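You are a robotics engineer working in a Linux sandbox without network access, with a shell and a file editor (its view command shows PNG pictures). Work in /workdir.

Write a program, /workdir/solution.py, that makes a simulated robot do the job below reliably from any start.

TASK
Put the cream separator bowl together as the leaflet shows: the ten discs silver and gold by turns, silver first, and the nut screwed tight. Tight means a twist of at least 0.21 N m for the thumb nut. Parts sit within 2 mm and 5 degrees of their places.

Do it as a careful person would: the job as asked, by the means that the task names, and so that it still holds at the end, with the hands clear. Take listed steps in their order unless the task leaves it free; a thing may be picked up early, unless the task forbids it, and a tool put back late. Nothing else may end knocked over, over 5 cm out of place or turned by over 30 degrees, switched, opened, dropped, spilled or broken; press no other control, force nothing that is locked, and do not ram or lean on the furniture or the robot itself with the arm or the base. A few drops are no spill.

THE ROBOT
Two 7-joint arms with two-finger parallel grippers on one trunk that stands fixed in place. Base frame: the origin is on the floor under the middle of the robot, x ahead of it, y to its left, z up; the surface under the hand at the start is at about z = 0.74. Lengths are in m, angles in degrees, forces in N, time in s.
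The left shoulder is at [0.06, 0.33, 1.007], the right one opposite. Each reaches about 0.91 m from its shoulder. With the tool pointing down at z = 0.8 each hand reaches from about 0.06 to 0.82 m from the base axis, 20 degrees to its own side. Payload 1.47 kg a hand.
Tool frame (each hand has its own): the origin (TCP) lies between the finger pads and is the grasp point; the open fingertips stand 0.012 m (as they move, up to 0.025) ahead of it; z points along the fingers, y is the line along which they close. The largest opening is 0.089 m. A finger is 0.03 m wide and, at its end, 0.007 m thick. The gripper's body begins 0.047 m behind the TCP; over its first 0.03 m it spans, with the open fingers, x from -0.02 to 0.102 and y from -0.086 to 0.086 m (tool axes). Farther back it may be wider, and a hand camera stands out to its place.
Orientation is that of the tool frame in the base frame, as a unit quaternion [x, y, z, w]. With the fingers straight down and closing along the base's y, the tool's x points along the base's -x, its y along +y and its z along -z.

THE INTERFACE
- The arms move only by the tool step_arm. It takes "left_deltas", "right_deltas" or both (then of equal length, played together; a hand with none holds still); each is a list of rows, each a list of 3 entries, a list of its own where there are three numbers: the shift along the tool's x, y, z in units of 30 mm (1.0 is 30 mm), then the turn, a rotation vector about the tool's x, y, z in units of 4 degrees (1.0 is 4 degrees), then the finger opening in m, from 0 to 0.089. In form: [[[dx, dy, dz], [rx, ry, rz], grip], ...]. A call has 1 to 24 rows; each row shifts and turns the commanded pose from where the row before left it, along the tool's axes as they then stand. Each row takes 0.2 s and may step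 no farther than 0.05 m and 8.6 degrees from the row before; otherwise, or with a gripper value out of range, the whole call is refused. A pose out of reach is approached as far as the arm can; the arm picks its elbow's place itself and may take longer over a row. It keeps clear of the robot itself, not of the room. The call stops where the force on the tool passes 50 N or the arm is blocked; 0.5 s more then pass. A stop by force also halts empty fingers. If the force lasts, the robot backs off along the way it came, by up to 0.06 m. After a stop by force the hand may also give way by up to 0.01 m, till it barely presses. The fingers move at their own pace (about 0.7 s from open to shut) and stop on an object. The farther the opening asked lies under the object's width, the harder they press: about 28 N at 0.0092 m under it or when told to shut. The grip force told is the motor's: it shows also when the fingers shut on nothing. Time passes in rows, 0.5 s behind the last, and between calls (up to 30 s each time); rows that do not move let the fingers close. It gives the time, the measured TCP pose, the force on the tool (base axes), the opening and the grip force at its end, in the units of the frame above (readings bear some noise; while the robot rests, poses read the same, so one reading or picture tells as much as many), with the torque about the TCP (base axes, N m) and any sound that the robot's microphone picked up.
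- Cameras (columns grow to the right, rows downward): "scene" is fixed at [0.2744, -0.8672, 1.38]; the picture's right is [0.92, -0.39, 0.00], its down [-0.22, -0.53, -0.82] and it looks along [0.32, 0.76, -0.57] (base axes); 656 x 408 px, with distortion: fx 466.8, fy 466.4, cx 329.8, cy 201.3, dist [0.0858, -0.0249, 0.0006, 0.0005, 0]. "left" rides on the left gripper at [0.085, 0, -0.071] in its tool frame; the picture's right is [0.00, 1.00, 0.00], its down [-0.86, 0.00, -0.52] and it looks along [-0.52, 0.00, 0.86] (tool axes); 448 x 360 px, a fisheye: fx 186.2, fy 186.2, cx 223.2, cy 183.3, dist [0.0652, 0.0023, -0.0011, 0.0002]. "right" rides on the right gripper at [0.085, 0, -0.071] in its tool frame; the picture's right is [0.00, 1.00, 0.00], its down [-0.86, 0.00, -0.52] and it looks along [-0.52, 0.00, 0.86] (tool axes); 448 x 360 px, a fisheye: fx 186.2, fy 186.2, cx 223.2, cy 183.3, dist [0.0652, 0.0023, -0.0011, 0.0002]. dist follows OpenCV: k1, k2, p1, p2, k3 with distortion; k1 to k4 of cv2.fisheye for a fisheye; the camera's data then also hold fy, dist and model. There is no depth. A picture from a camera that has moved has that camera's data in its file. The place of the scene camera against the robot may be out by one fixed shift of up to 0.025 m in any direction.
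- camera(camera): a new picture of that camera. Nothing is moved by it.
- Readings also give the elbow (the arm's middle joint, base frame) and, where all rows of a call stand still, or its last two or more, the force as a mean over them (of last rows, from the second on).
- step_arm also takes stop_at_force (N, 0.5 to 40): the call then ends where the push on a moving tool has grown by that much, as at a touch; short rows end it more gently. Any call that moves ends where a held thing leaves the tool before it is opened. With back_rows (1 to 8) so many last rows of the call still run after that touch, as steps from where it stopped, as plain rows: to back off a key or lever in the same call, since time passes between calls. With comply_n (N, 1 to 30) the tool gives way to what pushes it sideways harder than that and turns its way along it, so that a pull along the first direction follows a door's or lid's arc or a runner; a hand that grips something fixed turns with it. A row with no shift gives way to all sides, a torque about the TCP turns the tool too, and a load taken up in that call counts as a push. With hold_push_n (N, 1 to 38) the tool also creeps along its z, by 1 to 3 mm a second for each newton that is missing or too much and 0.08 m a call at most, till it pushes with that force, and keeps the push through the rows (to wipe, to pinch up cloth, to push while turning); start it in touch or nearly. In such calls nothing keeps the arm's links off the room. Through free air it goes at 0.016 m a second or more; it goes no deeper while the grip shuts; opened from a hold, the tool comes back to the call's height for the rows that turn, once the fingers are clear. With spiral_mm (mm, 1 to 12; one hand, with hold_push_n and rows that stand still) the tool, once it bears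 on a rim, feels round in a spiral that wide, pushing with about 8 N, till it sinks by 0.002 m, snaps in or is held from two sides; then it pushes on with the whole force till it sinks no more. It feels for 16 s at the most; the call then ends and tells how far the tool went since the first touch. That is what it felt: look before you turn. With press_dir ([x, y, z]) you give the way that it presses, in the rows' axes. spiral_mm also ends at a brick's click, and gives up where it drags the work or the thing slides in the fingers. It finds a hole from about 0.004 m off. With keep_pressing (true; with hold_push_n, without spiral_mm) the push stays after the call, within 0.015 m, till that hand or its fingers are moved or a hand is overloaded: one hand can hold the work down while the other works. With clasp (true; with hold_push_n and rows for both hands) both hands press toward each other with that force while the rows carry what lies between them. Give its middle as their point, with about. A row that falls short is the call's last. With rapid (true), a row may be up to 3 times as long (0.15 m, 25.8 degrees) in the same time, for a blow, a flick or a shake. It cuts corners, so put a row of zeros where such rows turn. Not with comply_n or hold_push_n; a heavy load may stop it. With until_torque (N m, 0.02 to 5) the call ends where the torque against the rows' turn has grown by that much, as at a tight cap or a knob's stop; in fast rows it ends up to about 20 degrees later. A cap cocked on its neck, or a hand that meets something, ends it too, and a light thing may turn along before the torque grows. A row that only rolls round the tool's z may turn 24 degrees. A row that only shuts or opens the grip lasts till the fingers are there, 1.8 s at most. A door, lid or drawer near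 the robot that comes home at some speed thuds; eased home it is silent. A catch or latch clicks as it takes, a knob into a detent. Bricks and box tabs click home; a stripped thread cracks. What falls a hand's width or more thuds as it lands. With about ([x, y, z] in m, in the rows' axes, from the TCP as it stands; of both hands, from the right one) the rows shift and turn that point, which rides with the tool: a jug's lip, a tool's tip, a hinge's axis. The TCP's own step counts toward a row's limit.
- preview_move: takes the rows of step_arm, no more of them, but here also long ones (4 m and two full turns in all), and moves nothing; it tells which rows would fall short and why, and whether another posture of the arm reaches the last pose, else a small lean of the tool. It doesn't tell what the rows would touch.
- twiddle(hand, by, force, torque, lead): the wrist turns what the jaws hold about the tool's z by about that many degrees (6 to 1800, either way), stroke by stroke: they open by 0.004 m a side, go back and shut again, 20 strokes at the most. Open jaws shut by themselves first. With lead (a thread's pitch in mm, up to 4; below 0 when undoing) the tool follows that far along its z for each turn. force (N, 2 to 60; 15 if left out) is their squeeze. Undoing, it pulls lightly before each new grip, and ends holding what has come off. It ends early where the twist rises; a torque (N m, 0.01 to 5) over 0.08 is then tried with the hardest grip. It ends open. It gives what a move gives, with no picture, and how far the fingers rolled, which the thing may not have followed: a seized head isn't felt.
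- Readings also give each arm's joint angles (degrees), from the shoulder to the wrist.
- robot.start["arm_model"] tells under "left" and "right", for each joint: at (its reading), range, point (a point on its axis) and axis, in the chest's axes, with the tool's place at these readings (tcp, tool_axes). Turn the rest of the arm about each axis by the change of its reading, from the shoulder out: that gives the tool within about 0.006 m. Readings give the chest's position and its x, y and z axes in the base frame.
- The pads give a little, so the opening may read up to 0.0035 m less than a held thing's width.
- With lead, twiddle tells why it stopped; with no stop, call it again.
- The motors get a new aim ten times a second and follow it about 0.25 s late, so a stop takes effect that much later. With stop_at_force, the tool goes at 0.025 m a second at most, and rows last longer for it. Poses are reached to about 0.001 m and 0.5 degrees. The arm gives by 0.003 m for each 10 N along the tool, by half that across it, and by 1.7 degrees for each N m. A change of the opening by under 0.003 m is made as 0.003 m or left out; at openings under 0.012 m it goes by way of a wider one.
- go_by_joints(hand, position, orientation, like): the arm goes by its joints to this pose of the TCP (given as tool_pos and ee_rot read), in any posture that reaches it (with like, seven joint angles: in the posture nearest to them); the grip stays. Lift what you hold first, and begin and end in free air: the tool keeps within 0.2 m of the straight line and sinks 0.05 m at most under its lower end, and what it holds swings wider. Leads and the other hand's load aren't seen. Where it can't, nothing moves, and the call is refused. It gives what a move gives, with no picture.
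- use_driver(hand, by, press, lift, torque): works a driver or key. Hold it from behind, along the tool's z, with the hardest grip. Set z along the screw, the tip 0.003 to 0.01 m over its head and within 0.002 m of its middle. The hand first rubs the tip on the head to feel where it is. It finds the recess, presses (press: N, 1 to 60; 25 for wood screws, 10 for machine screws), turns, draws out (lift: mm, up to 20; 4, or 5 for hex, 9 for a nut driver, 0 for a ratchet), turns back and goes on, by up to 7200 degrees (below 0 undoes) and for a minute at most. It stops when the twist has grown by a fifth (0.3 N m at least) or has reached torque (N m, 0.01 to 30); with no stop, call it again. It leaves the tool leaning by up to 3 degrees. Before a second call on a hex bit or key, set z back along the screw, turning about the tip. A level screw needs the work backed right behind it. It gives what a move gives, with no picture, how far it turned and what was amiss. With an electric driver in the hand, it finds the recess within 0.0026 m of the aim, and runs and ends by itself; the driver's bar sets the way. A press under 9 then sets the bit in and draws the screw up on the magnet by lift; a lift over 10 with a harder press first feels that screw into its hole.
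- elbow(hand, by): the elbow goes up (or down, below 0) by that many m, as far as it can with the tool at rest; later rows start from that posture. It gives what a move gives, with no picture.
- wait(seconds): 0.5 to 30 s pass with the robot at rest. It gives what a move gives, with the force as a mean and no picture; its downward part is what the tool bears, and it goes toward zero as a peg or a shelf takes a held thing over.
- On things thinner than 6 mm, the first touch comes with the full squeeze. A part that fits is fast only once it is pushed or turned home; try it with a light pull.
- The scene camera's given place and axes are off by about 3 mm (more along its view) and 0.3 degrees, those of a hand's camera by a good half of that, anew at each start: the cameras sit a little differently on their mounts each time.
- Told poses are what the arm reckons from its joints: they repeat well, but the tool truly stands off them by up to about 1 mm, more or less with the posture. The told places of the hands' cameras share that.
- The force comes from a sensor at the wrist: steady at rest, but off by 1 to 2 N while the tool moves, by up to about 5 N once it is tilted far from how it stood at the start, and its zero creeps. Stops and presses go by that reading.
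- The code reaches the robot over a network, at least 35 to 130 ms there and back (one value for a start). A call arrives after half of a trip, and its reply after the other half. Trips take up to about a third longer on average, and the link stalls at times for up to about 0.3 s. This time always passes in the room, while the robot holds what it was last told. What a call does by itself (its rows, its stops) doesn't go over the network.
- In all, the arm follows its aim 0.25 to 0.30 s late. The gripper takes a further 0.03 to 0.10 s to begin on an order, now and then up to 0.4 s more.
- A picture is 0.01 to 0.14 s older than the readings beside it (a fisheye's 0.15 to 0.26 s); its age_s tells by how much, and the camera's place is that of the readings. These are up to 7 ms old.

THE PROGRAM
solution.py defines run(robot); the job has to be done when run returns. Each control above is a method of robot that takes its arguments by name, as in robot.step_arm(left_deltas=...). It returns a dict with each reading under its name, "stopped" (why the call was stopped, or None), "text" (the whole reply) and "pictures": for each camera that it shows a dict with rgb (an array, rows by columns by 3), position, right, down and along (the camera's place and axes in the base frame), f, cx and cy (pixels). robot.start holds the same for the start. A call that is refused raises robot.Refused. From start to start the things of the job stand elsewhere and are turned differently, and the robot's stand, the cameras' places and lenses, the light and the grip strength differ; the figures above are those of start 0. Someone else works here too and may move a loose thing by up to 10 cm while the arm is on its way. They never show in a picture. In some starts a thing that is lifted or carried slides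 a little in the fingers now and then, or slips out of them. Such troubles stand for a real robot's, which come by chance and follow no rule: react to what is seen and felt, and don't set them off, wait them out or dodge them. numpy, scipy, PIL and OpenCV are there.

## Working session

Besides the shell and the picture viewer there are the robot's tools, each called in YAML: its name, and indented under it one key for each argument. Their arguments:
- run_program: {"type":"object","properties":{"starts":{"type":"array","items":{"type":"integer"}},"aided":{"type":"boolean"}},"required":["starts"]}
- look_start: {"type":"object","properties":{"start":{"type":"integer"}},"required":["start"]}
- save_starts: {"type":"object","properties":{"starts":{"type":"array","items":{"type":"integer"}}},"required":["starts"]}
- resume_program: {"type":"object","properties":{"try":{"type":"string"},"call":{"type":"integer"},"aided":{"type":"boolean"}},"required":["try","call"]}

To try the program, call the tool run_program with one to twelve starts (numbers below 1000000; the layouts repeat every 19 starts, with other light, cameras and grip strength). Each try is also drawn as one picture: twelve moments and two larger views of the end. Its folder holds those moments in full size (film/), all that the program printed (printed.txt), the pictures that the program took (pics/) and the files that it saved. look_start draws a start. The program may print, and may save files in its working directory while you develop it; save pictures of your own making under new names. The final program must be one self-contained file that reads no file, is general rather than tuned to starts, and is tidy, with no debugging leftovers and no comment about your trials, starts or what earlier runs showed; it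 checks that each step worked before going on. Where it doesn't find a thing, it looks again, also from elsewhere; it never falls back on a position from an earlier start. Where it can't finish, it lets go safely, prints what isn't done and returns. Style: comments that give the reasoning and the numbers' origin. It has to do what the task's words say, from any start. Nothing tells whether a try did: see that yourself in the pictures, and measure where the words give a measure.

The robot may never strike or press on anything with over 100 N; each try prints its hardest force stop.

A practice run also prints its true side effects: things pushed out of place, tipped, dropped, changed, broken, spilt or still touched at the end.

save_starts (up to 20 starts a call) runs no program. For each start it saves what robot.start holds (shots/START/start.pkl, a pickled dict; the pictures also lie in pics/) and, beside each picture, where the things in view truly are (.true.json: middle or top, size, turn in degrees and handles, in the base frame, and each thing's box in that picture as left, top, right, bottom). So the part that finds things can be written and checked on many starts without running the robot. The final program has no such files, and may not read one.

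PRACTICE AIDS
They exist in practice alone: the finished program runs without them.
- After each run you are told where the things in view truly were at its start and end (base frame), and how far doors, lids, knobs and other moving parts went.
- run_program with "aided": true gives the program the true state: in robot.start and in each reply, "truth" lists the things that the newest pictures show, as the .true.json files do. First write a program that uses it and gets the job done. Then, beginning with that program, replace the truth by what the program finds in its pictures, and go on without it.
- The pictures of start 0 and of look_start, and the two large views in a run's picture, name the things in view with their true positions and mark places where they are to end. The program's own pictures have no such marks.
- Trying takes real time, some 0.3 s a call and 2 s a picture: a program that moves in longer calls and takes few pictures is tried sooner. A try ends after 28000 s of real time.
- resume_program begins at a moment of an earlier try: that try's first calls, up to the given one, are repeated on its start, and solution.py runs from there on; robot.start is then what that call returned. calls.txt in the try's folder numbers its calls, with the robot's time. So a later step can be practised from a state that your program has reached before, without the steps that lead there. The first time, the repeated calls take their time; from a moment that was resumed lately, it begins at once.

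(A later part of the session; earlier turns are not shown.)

View /workdir/v/h0.png

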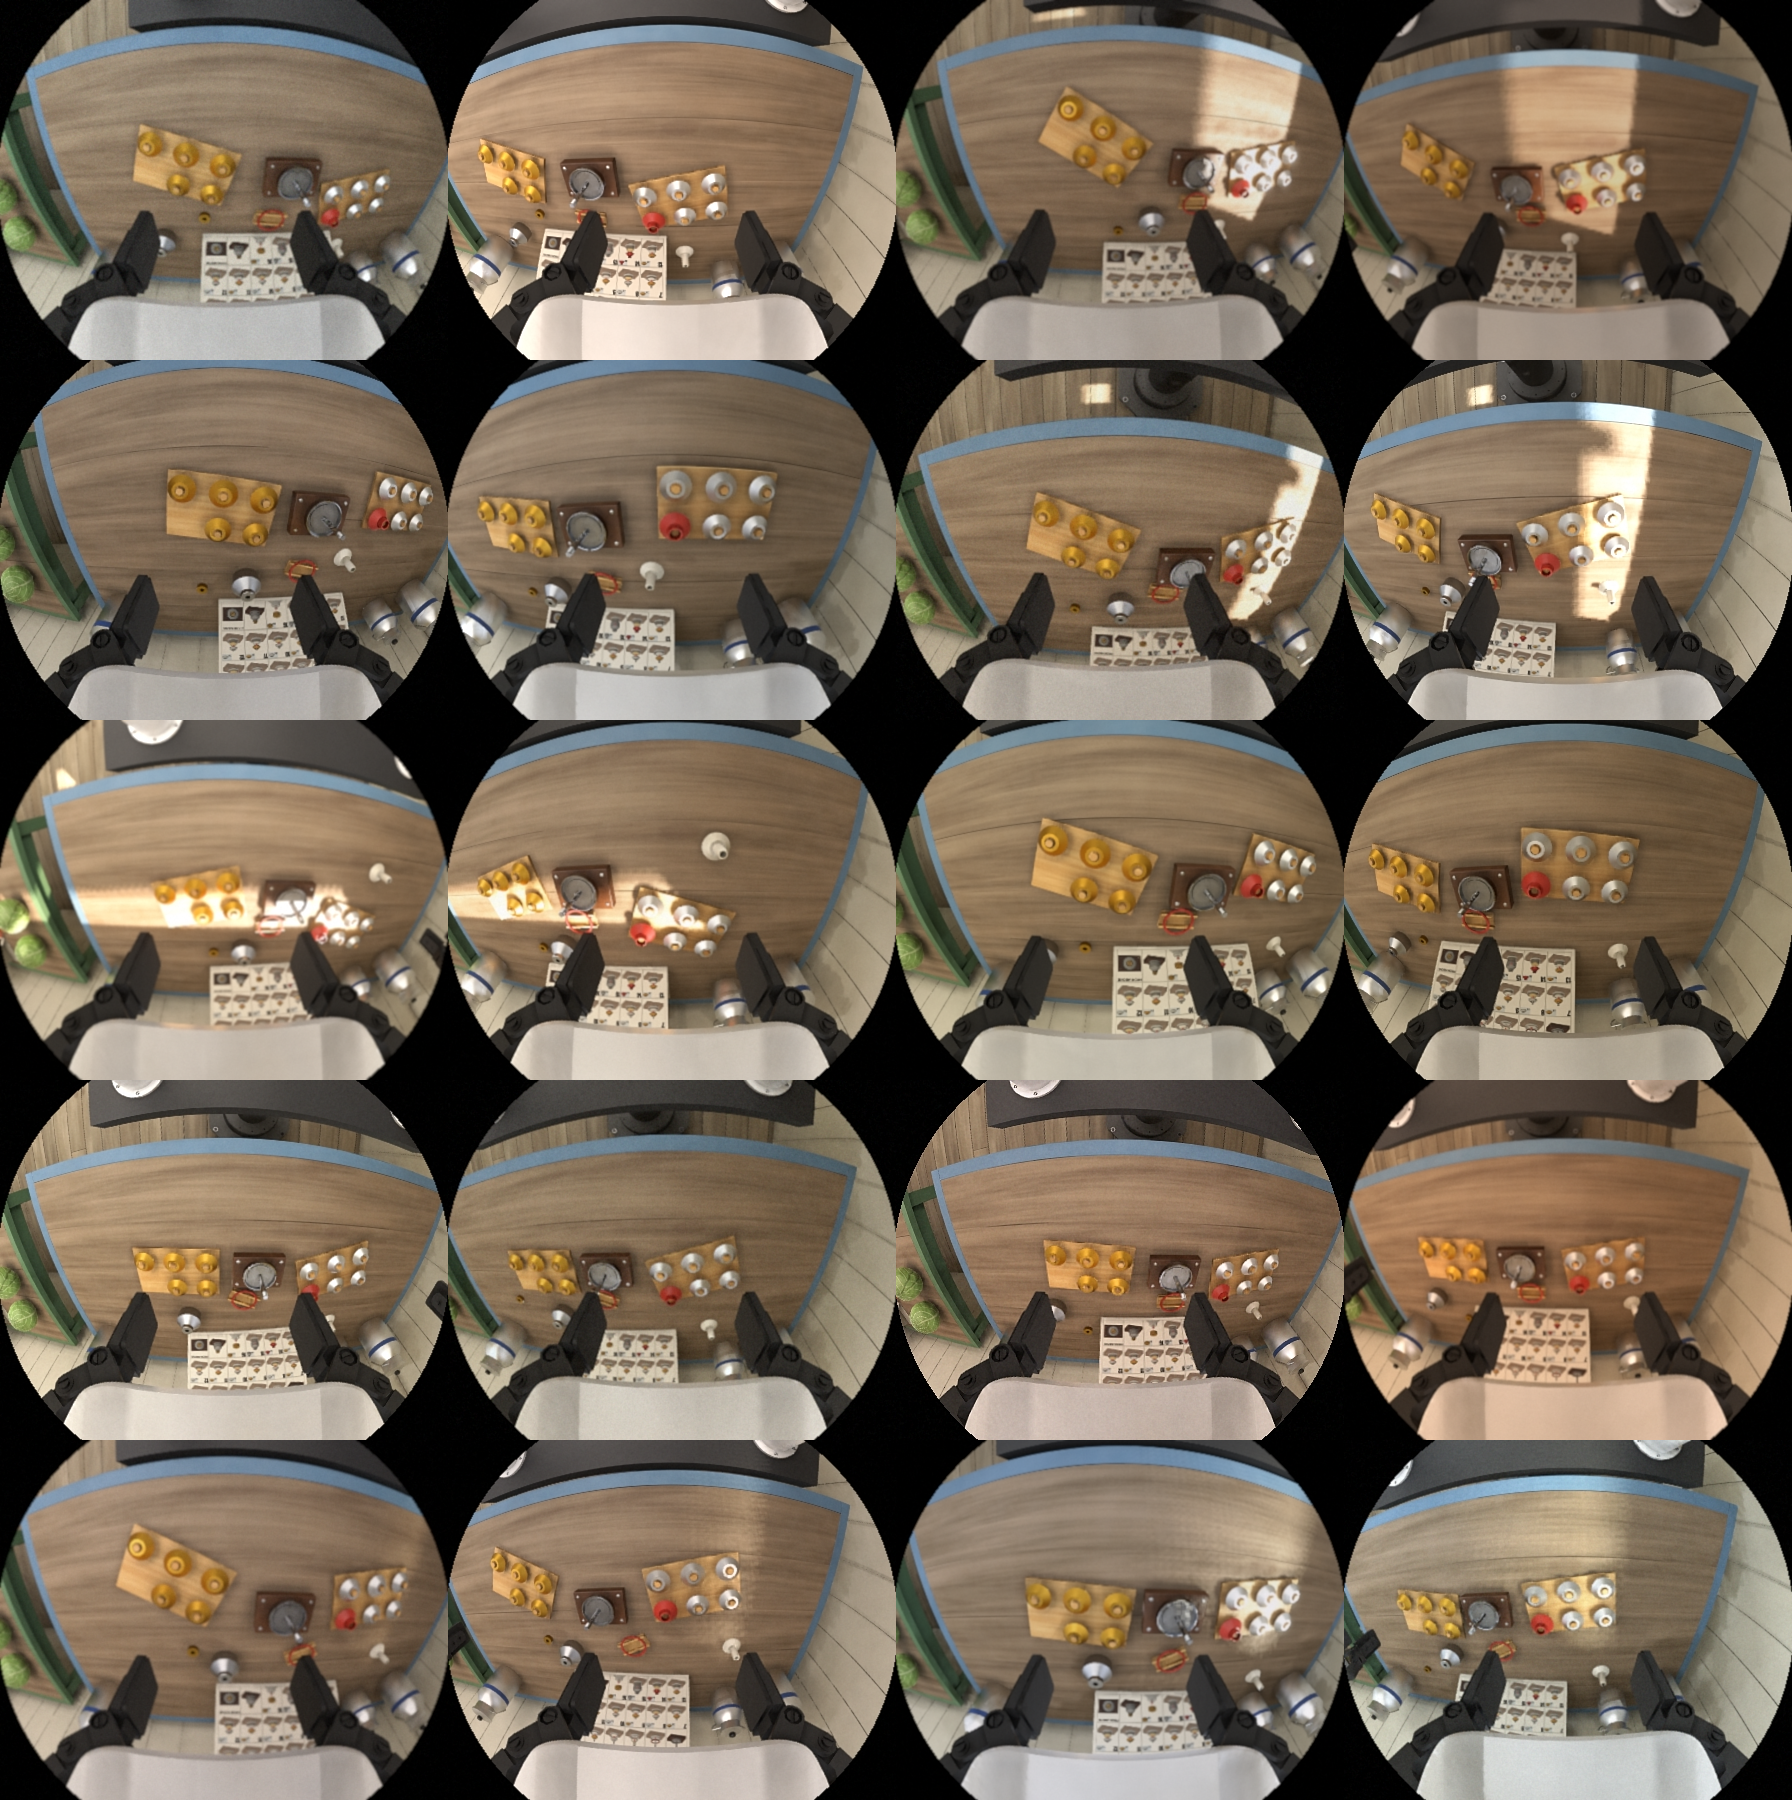

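```bash
cd /workdir; mkdir -p dev; cat > dev/lib0.py <<'E'
import numpy as np, cv2, pickle, time
from scipy.spatial.transform import Rotation as Rot
DOWN=np.array([[-1.,0,0],[0,1,0],[0,0,-1]])
def Rz(d): return Rot.from_euler('z',d,degrees=True).as_matrix()
def Ry(d): return Rot.from_euler('y',d,degrees=True).as_matrix()
def Rx(d): return Rot.from_euler('x',d,degrees=True).as_matrix()
class Bot:
    def __init__(s,robot):
        s.r=robot; s.last=dict(robot.start); s.grip={h:min(0.089,robot.start[h+'_width']+0.0001) for h in('left','right')}; s.n=0; s.log=[]
    def pose(s,h):
        return np.array(s.last[h+'_tool_pos'],float),Rot.from_quat(s.last[h+'_ee_rot']).as_matrix()
    def call(s,name,**kw):
        o=getattr(s.r,name)(**kw)
        s.last.update({k:v for k,v in o.items()})
        return o
    def rows(s,h,p1,R1,grip,step=0.04,turn=7.,p0=None,R0=None):
        if p0 is None: p0,R0=s.pose(h)
        rv=Rot.from_matrix(R0.T@R1).as_rotvec()
        n=max(1,int(np.ceil(max(np.linalg.norm(p1-p0)/step,np.degrees(np.linalg.norm(rv))/turn))))
        out=[];R=R0
        for i in range(n):
            out.append([(R.T@(p1-p0)/n/0.03).tolist(),(np.degrees(rv)/n/4).tolist(),grip])
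            R=R@Rot.from_rotvec(rv/n).as_matrix()
        return out
    def move(s,h,p,R=None,grip=None,step=0.04,turn=7.,**kw):
        if R is None: R=s.pose(h)[1]
        if grip is not None: s.grip[h]=grip
        rows=s.rows(h,np.array(p,float),R,s.grip[h],step,turn)
        for i in range(0,len(rows),24):
            o=s.call('step_arm',**{h+'_deltas':rows[i:i+24]},**kw)
            if o['stopped']: print('STOP',o['stopped']); break
        q,Q=s.pose(h)
        print(h,'t',o['t'],'err mm',np.round((q-p)*1000,1),'deg',np.round(np.degrees(Rot.from_matrix(Q@R.T).as_rotvec()),2),'F',o[h+'_ft_force'],'w',o[h+'_width'],o[h+'_gripper_force'],o[h+'_joint angles'])
        return o
    def snap(s,c,tag):
        o=s.call('camera',camera=c)
        p=dict(o['pictures'][c]); 
        rec={k:(np.array(v) if k=='rgb' else v) for k,v in p.items()}
        rec['tag']=tag; rec['cam']=c; rec['truth']=o.get('truth')
        for h in('left','right'):
            rec[h]=s.pose(h); rec[h+'_width']=s.last[h+'_width']
        pickle.dump(rec,open(f'snap_{s.n:03d}_{tag}.pkl','wb')); s.n+=1
        return rec
def thing(truth,name):
    T=truth['things'] if isinstance(truth,dict) else truth
    return [np.array(t['centre']) for t in T if t['name']==name]
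E
cat > dev/e1.py <<'E'
def run(robot):
    b=Bot(robot); T=robot.start['truth']
    print(type(T),[x for x in dir(robot) if not x.startswith('_')])
    o=b.move('left',[0.38,0.35,1.06])
    print(o.keys(),o['text'],list(o['pictures']))
    # leaflet, camera upright
    base=np.array([0.53,-0.085,0.78])
    b.move('right',[0.53,-0.085,1.0],DOWN); r=b.snap('right','base_hi')
    print(b.last['text'])
    b.move('right',[0.53,-0.085,0.90],DOWN); b.snap('right','base')
    b.move('right',[0.59,-0.085,0.90],DOWN); b.snap('right','base')
    b.move('right',[0.53,-0.085,0.90],Rz(60)@DOWN); b.snap('right','base')
    b.move('right',[0.648,-0.135,0.90],DOWN)
    b.move('right',[0.648,-0.135,0.81],DOWN); b.snap('right','ring');b.snap('scene','s')
    b.move('right',[0.648,-0.135,0.95],DOWN)
    b.move('right',[0.64,-0.085,1.0],Ry(-35)@DOWN); b.snap('right','leaf')
    b.move('right',[0.66,-0.16,0.93],Ry(-35)@DOWN); b.snap('right','leaf')
    b.move('right',[0.66,-0.0,0.93],Ry(-35)@DOWN); b.snap('right','leaf')
    b.move('right',[0.55,-0.3,0.95],DOWN)
    b.move('right',[0.556,-0.299,0.83],DOWN); b.snap('right','gold')
    b.move('right',[0.556,-0.299,0.79],DOWN); b.snap('right','gold')
    b.move('right',[0.556,-0.299,0.85],DOWN)
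    b.move('right',[0.644,-0.323,0.85],DOWN)
    b.move('right',[0.644,-0.323,0.80],DOWN); b.snap('right','nut')
    b.move('right',[0.644,-0.323,0.88],DOWN)
    b.move('right',[0.737,-0.457,0.88],DOWN); b.snap('right','hood')
    b.move('right',[0.737,-0.457,0.82],DOWN); b.snap('right','hood')
    b.move('right',[0.737,-0.457,0.95],DOWN)
    b.move('right',[0.45,-0.4,1.05],DOWN)
    b.move('left',[0.642,0.054,0.95],DOWN)
    b.move('left',[0.642,0.054,0.82],DOWN); b.snap('left','neck')
    b.move('left',[0.623,0.138,0.82],DOWN)
    b.move('left',[0.623,0.138,0.79],DOWN); b.snap('left','silver')
    b.move('left',[0.623,0.138,0.87],DOWN)
    b.move('left',[0.75,0.2,0.87],DOWN); b.snap('left','carrier');b.snap('scene','s')
    b.move('left',[0.6,0.3,1.0],DOWN)
E
cat dev/lib0.py dev/e1.py > solution.py
```

```text
(no output)
```

run_program:
  starts: [0]
  aided: true

```text
start 0: the program ran to its end; ended at 53 s after 47 calls; force stops 0; side effects: none; picture: runs/002_start0/film.png
truly, at the start (base frame, m): rubber ring middle [0.648, -0.135, 0.757], turned -98.0 degrees; disc carrier middle [0.801, 0.147, 0.769], turned 79.0 degrees; silver disc middle [0.522, 0.203, 0.771], turned -77.0 degrees; gold disc middle [0.477, -0.272, 0.771], turned -109.0 degrees; silver disc middle [0.541, 0.12, 0.771], turned -77.0 degrees; gold disc middle [0.448, -0.353, 0.771], turned -109.0 degrees; silver disc middle [0.56, 0.036, 0.771], turned -77.0 degrees; gold disc middle [0.42, -0.434, 0.771], turned -109.0 degrees; silver disc middle [0.604, 0.222, 0.771], turned -77.0 degrees; gold disc middle [0.556, -0.299, 0.771], turned -109.0 degrees; silver disc middle [0.623, 0.138, 0.771], turned -77.0 degrees; gold disc middle [0.528, -0.38, 0.771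], turned -109.0 degrees; necked disc middle [0.642, 0.054, 0.777], turned -77.0 degrees; bowl hood middle [0.737, -0.457, 0.775], turned 84.0 degrees; thumb nut middle [0.644, -0.323, 0.747], turned 18.0 degrees; peg board middle [0.488, -0.367, 0.763], turned -109.0 degrees
truly, at the end (base frame, m): rubber ring middle [0.648, -0.135, 0.757], turned -98.0 degrees; disc carrier middle [0.801, 0.147, 0.769], turned 79.0 degrees; silver disc middle [0.522, 0.203, 0.771], turned -77.0 degrees; gold disc middle [0.477, -0.272, 0.771], turned -109.0 degrees; silver disc middle [0.541, 0.12, 0.771], turned -77.0 degrees; gold disc middle [0.448, -0.353, 0.771], turned -109.0 degrees; silver disc middle [0.56, 0.036, 0.771], turned -77.0 degrees; gold disc middle [0.42, -0.434, 0.771], turned -109.0 degrees; silver disc middle [0.604, 0.222, 0.771], turned -77.0 degrees; gold disc middle [0.556, -0.299, 0.771], turned -109.0 degrees; silver disc middle [0.623, 0.138, 0.771], turned -77.0 degrees; gold disc middle [0.528, -0.38, 0.771], turned -109.0 degrees; necked disc middle [0.642, 0.054, 0.777], turned -77.0 degrees; bowl hood middle [0.737, -0.457, 0.775], turned 84.0 degrees; thumb nut middle [0.644, -0.323, 0.747], turned 18.0 degrees; peg board middle [0.582, 0.129, 0.763], turned -77.0 degrees
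7.3, -101.7]
right t 23.9 err mm [0.9 1.4 0.2] deg [ 0.    0.   -0.11] F [0.1, -0.3, -0.2] w 0.0889 0.0 [-70.0, 47.6, 94.5, 110.2, -48.5, 79.7, -141.9]
right t 26.1 err mm [-0.6 -0.2  0.2] deg [0. 0. 0.] F [-0.3, 0.1, 0.1] w 0.0889 0.0 [-64.6, 53.8, 80.4, 116.6, -59.6, 67.3, -137.3]
right t 27.1 err mm [ 0.2  0.2 -0.4] deg [ 0.    0.   -0.11] F [-0.2, 0.0, -0.2] w 0.0889 0.0 [-61.7, 56.1, 74.8, 117.1, -63.6, 63.4, -135.6]
right t 28.6 err mm [ 0.3 -0.4  0.1] deg [0.   0.   0.46] F [-0.2, 0.1, -0.3] w 0.0889 0.1 [-65.4, 52.9, 82.8, 115.7, -57.7, 69.4, -138.7]
right t 29.8 err mm [-0.3 -0.7 -0.4] deg [0.11 0.23 0.  ] F [-0.3, 0.1, -0.3] w 0.0889 0.0 [-51.1, 57.8, 73.5, 93.7, -57.4, 74.2, -146.8]
right t 30.8 err mm [0.3 0.4 0.9] deg [-0.23 -0.34  0.  ] F [0.3, 0.4, 0.1] w 0.0889 0.0 [-50.1, 61.6, 70.1, 95.5, -62.1, 69.8, -144.6]
right t 32.0 err mm [ 0.5  0.1 -0.7] deg [-0.11  0.11 -0.11] F [0.2, 0.2, 0.1] w 0.0889 0.0 [-51.4, 56.5, 76.3, 91.9, -56.1, 77.7, -147.3]
right t 33.6 err mm [-0.4 -1.4  0.1] deg [0.23 0.   0.  ] F [0.0, -0.3, -0.1] w 0.0889 0.1 [-36.8, 66.8, 65.6, 51.4, -56.8, 87.0, -171.4]
right t 34.9 err mm [-0.4  1.4 -0.8] deg [ 0.   -0.11  0.  ] F [-0.1, -0.5, -0.7] w 0.0889 0.0 [-39.1, 71.3, 65.6, 56.9, -60.8, 81.1, -168.6]
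right t 37.1 err mm [0.1 0.  0.5] deg [ 0.   -0.23  0.  ] F [0.4, -0.1, 0.1] w 0.0889 0.1 [-30.3, 66.7, 73.0, 36.9, -62.8, 98.7, -174.8]
right t 40.2 err mm [ 1.3 -0.3  1.3] deg [-0.11  0.23  0.  ] F [0.1, -0.1, -0.2] w 0.0889 0.0 [-98.9, 53.9, 120.9, 115.3, -44.3, 97.3, -150.3]
left t 43.8 err mm [-0.4  0.3  1.5] deg [0.   0.   0.11] F [-0.5, 0.3, 0.2] w 0.0889 0.1 [42.0, 39.1, -26.5, 67.8, 16.8, 76.7, -163.1]
left t 45.3 err mm [ 0.8 -0.5  0.6] deg [ 0.   -0.11  0.11] F [-0.1, 0.1, 0.6] w 0.0889 0.0 [42.7, 45.8, -24.7, 78.9, 20.3, 59.6, -165.5]
left t 47.4 err mm [ 0.1  0.1 -2.7] deg [ 0.11  0.11 -0.11] F [-0.2, 0.1, 0.4] w 0.0889 0.0 [39.6, 36.4, -25.3, 95.4, 18.6, 52.6, -172.8]
left t 48.2 err mm [ 0.2 -1.   1.3] deg [ 0.    0.   -0.11] F [-0.2, 0.2, 0.2] w 0.0889 0.1 [34.8, 37.7, -18.9, 96.2, 15.3, 48.7, -170.7]
left t 49.3 err mm [-1.1  1.2 -1.1] deg [ 0.11  0.11 -0.11] F [-0.3, 0.2, -0.6] w 0.0889 0.1 [34.8, 30.5, -19.6, 93.8, 11.6, 57.8, -168.5]
left t 50.8 err mm [ 0.7  0.  -0.3] deg [-0.11 -0.11 -0.11] F [-0.2, 0.5, -0.3] w 0.0889 0.0 [18.3, 58.7, -18.4, 45.5, 16.1, 77.6, -175.0]
left t 52.9 err mm [-0.2 -0.6  1. ] deg [ 0.   -0.34 -0.11] F [0.1, 0.2, 0.4] w 0.0889 0.0 [-3.5, 12.5, 7.6, 96.0, -1.7, 71.3, -175.6]
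```

```bash
cd /workdir; ls runs/002_start0 runs/002_start0/pics | head -120; head -c 5000 runs/002_start0/printed.txt; head -20 runs/002_start0/calls.txt
```

```text
runs/002_start0:
calls.txt
film
film.png
pics
printed.txt
snap_000_base_hi.pkl
snap_001_base.pkl
snap_002_base.pkl
snap_003_base.pkl
snap_004_ring.pkl
snap_005_s.pkl
snap_006_leaf.pkl
snap_007_leaf.pkl
snap_008_leaf.pkl
snap_009_gold.pkl
snap_010_gold.pkl
snap_011_nut.pkl
snap_012_hood.pkl
snap_013_hood.pkl
snap_014_neck.pkl
snap_015_silver.pkl
snap_016_carrier.pkl
snap_017_s.pkl
solution.py

runs/002_start0/pics:
000_left.json
000_left.png
000_right.json
000_right.png
000_scene.json
000_scene.png
003_right.json
003_right.png
006_right.json
006_right.png
008_right.json
008_right.png
010_right.json
010_right.png
014_right.json
014_right.png
015_scene.json
015_scene.png
018_right.json
018_right.png
021_right.json
021_right.png
023_right.json
023_right.png
027_right.json
027_right.png
029_right.json
029_right.png
034_right.json
034_right.png
037_right.json
037_right.png
040_right.json
040_right.png
047_left.json
047_left.png
050_left.json
050_left.png
054_left.json
054_left.png
055_scene.json
055_scene.png
<class 'list'> ['Refused', 'start']
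left t 2.0 err mm [0.2 0.1 0.4] deg [-0.11 -0.    0.  ] F [-0.3, -0.1, 0.0] w 0.0889 0.0 [38.0, -37.4, -30.1, 129.4, -17.7, 84.3, -164.9]
dict_keys(['stopped', 'text', 't', 'left_tool_pos', 'left_ee_rot', 'left_ft_force', 'left_ft_torque', 'left_width', 'left_gripper_force', 'left_joint angles', 'left_elbow', 'right_tool_pos', 'right_ee_rot', 'right_ft_force', 'right_ft_torque', 'right_width', 'right_gripper_force', 'right_joint angles', 'right_elbow', "left joints allow a turn about the tool's z of", 'chest position', 'chest axes', 'truth', 'pictures']) t: 2.0
left_tool_pos: [0.3802, 0.3501, 1.0604]
left_ee_rot: [-0.001, 1.0, -0.001, 0.0]
left_ft_force: [-0.3, -0.1, 0.0]
left_ft_torque: [0.02, -0.05, 0.0]
left_width: 0.0889
left_gripper_force: 0.0
left_joint angles: [38.0, -37.4, -30.1, 129.4, -17.7, 84.3, -164.9]
left_elbow: [-0.0361, 0.4381, 1.2671]
right_tool_pos: [0.3755, -0.2695, 1.071]
right_ee_rot: [0.0, 1.0, 0.0, 0.0]
right_ft_force: [0.2, 0.1, 0.1]
right_ft_torque: [-0.01, 0.02, 0.01]
right_width: 0.0889
right_gripper_force: 0.2
right_joint angles: [72.5, -46.1, -40.5, 126.3, -27.9, 91.7, -139.1]
right_elbow: [0.037, -0.515, 1.2391]
left joints allow a turn about the tool's z of: [70.0, -360.0]
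chest position: [0.0, 0.0001, 1.0069]
chest axes: [[1.0, 0.0001, 0.0], [-0.0001, 1.0, 0.0], [0.0, 0.0, 1.0]] []
right t 4.0 err mm [ 0.4 -0.3  0.4] deg [-0.23  0.23 -0.11] F [0.2, -0.4, 0.1] w 0.0889 0.1 [83.4, 22.1, -66.2, 97.5, 20.8, 74.5, -167.0]
taken
right t 5.3 err mm [ 0.   0.6 -0.1] deg [ 0.   -0.23  0.  ] F [0.2, -0.1, 0.0] w 0.0889 0.1 [80.0, 27.0, -59.7, 108.2, 26.8, 60.1, -170.9]
right t 6.4 err mm [ 0.2  0.1 -0.2] deg [0.23 0.11 0.11] F [0.2, 0.2, -0.1] w 0.0889 0.0 [63.9, 35.1, -49.9, 93.3, 29.1, 65.6, -173.4]
right t 9.0 err mm [ 0.2 -0.7 -0.1] deg [ 0.11 -0.2  -0.1 ] F [0.2, 0.3, -0.1] w 0.0889 0.0 [-37.1, 57.2, 88.0, 104.9, -58.6, 80.2, -175.3]
right t 11.4 err mm [-0.3  1.5  0.5] deg [-0.11  0.23 -0.11] F [-0.1, 0.3, -0.1] w 0.0889 0.1 [-25.1, 56.4, 71.7, 79.5, -53.2, 81.3, -134.0]
right t 12.7 err mm [ 0.3 -0.7 -0.1] deg [ 0.   -0.34 -0.11] F [-0.1, 0.1, 0.1] w 0.0889 0.1 [-25.7, 62.7, 67.1, 85.0, -59.5, 72.1, -131.1]
right t 14.2 err mm [ 0.5 -0.4 -0.9] deg [0.23 0.11 0.  ] F [0.3, -0.4, -0.2] w 0.0889 0.1 [-24.4, 54.0, 74.2, 74.8, -51.0, 86.5, -135.9]
right t 16.2 err mm [-0.6  1.   1. ] deg [-0.36  0.2   0.37] F [-0.3, 0.1, 0.0] w 0.0889 0.0 [-38.9, 36.9, 81.2, 105.9, -72.8, 55.1, -110.8]
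right t 18.3 err mm [ 0.4  0.  -0.8] deg [ 0.14 -0.02 -0.07] F [0.2, -0.2, -0.1] w 0.0889 0.2 [-46.5, 41.0, 75.2, 112.5, -82.2, 45.0, -109.3]
right t 20.8 err mm [ 0.4 -1.9  0. ] deg [ 0.03 -0.02 -0.11] F [0.3, 0.4, -0.2] w 0.0889 0.0 [-16.3, 47.4, 67.0, 94.8, -82.9, 57.3, -101.7]
right t 23.9 err mm [0.9 1.4 0.2] deg [ 0.    0.   -0.11] F [0.1, -0.3, -0.2] w 0.0889 0.0 [-70.0, 47.6, 94.5, 110.2, -48.5, 79.7, -141.9]
right t 26.1 err mm [-0.6 -0.2  0.2] deg [0. 0. 0.] F [-0.3, 0.1, 0.1] w 0.0889 0.0 [-64.6, 53.8, 80.4, 116.6, -59.6, 67.3, -137.3]
right t 27.1 err mm [ 0.2  0.2 -0.4] deg [ 0.    0.   -0.11] F [-0.2, 0.0, -0.2] w 0.0889 0.0 [-61.7, 56.1, 74.8, 117.1, -63.6, 63.4, -135.6]
right t 28.6 err mm [ 0.3 -0.4  0.1] deg [0.   0.   0.46] F [-0.2, 0.1, -0.3] w 0.0889 0.1 [-65.4, 52.9, 82.8, 115.7, -57.7, 69.4, -138.7]
right t 29.8 err mm [-0.3 -0.7 -0.4] deg [0.11 0.23 0.  ] F [-0.3, 0.1, -0.3] w 0.0889 0.0 [-51.1, 57.8, 73.5, 93.7, -57.4, 74.2, -146.8]
right t 30.8 err mm [0.3 0.4 0.9] deg [-0.23 -0.34  0.  ] F [0.3, 0.4, 0.1] w 0.0889 0.0 [-50.1, 61.6, 70.1, 95.5, -62.1, 69.8, -144.6]
right t 32.0 err mm [ 0.5  0.1 -0.7] deg [-0.11  0.11 -0.11] F [0.2, 0.2, 0.1] w 0.0889 0.0 [-51.4, 56.5, 76.3, 91.9, -56.1, 77.7, -147.3]
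right t 33.6 err mm [-0.4 -1.4  0.1] deg [0.23 0.   0.  ] F [0.0, -0.3, -0.1] w 0.0889 0.1 [-36.8, 66.8, 65.6, 51.4, -56.8, 87.0, -171.4]
right t 34.9 err mm [-0.4  1.4 -0.8] deg [ 0.   -0.11  0.  ] F [-0.1, -0.5, -0.7] w 0.0889 0.0 [-39.1, 71.3, 65.6, 56.9, -60.8, 81.1, -168.6]
right t 37.1 err mm [0.1 0.  0.5] deg [ 0.   -0.23  0.  ] F [0.4, -0.1, 0.1] w 0.0889 0.1 [-30.3, 66.7, 73.0, 36.9, -62.8, 98.7, -174.8]
right t 40.2 err mm [ 1.3 -0.3  1.3] deg [-0.11  0.23  0.  ] F [0.1, -0.1, -0.2] w 0.0889 0.0 [-98.9, 53.9, 120.9, 115.3, -44.3, 97.3, -150.3]
left t 43.8 err mm [-0.4  0.3  1.5] deg [0.   0.   0.11] F [-0.5, 0.3, 0.2] w 0.0889 0.1 [42.0, 39.1, -26.5, 67.8, 16.8, 76.7, -163.1]
left t 45.3 err mm [ 0.8 -0.5  0.6] deg [ 0.   -0.11  0.11] F [-0.1, 0.1, 0.6] w 0.0889 0.0 [42.7, 45.8, -24.7, 78.9, 20.3, 59.6, -165.5]
left t 47.4 err mm [ 0.1  0.1 -2.7] deg [ 0.11  0.11 -0.11] F [-0.2, 0.1, 0.4] w 0.0889 0.0 [39.6, 36.4, -25.3, 95.4, 18.6, 52.6, -172.8]
left t 48.2 err mm [ 0.2 -1.   1.3] deg [ 0.    0.   -0.11] F [-0.2, 0.2, 0.2] w 0.0889 0.1 [34.8, 37.7, -18.9, 96.2, 15.3, 48.7, -170.7]
left t 49.3 err mm [-1.1  1.2 -1.1] deg [ 0.11  0.11 -0.11] F [-0.3, 0.2, -0.6] w 0.0889 0.1 [34.8, 30.5, -19.6, 93.8, 11.6, 57.8, -168.5]
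left t 50.8 err1 2.0 s step_arm
2 4.0 s step_arm
3 4.1 s camera
4 5.3 s step_arm
5 5.3 s camera
6 6.4 s step_arm
7 6.4 s camera
8 9.0 s step_arm
9 9.0 s camera
10 11.4 s step_arm
11 12.7 s step_arm
12 12.8 s camera
13 12.8 s camera
14 14.2 s step_arm
15 16.2 s step_arm
16 16.3 s camera
17 18.3 s step_arm
18 18.3 s camera
19 20.8 s step_arm
20 20.8 s camera
```

```bash
cd /workdir; cat > dev/mont.py <<'E'
import sys,pickle,glob,cv2,numpy as np
# usage: mont.py out scale cols crop(l,t,r,b or -) files...
out,s,cols,crop=sys.argv[1],float(sys.argv[2]),int(sys.argv[3]),sys.argv[4]
ims=[]
for f in sys.argv[5:]:
    im=pickle.load(open(f,'rb'))['rgb'][...,::-1] if f.endswith('pkl') else cv2.imread(f)
    if crop!='-':
        l,t,r,b=map(int,crop.split(',')); im=im[t:b,l:r]
    im=cv2.resize(im,None,fx=s,fy=s,interpolation=cv2.INTER_CUBIC)
    cv2.putText(im,f.split('/')[-1][:-4],(3,14),0,0.5,(0,255,0),1)
    ims.append(im)
H=max(i.shape[0] for i in ims);W=max(i.shape[1] for i in ims)
ims=[cv2.copyMakeBorder(i,0,H-i.shape[0],0,W-i.shape[1],0) for i in ims]
while len(ims)%cols: ims.append(ims[0]*0)
cv2.imwrite(out,np.vstack([np.hstack(ims[j:j+cols]) for j in range(0,len(ims),cols)]))
E
R=runs/002_start0; python3 dev/mont.py v/a.png 3 2 74,100,374,330 $R/snap_00[1-4]*; python3 dev/mont.py v/b.png 3 2 74,100,374,330 $R/snap_009* $R/snap_01[0-3]* $R/snap_014*;python3 dev/mont.py v/c.png 3 2 74,100,374,330 $R/snap_01[56]*
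python3 - <<'E'
import pickle,cv2,numpy as np
ims=[cv2.resize(pickle.load(open(f'runs/002_start0/snap_00{i}_leaf.pkl','rb'))['rgb'][::-1,::-1,::-1][40:300,50:400],None,fx=2.8,fy=2.8,interpolation=cv2.INTER_CUBIC) for i in (6,8,7)]
cv2.imwrite('v/d.png',np.vstack([np.hstack([ims[0],ims[0]*0]),np.hstack(ims[1:])]))
E
```

```text
(no output)
```

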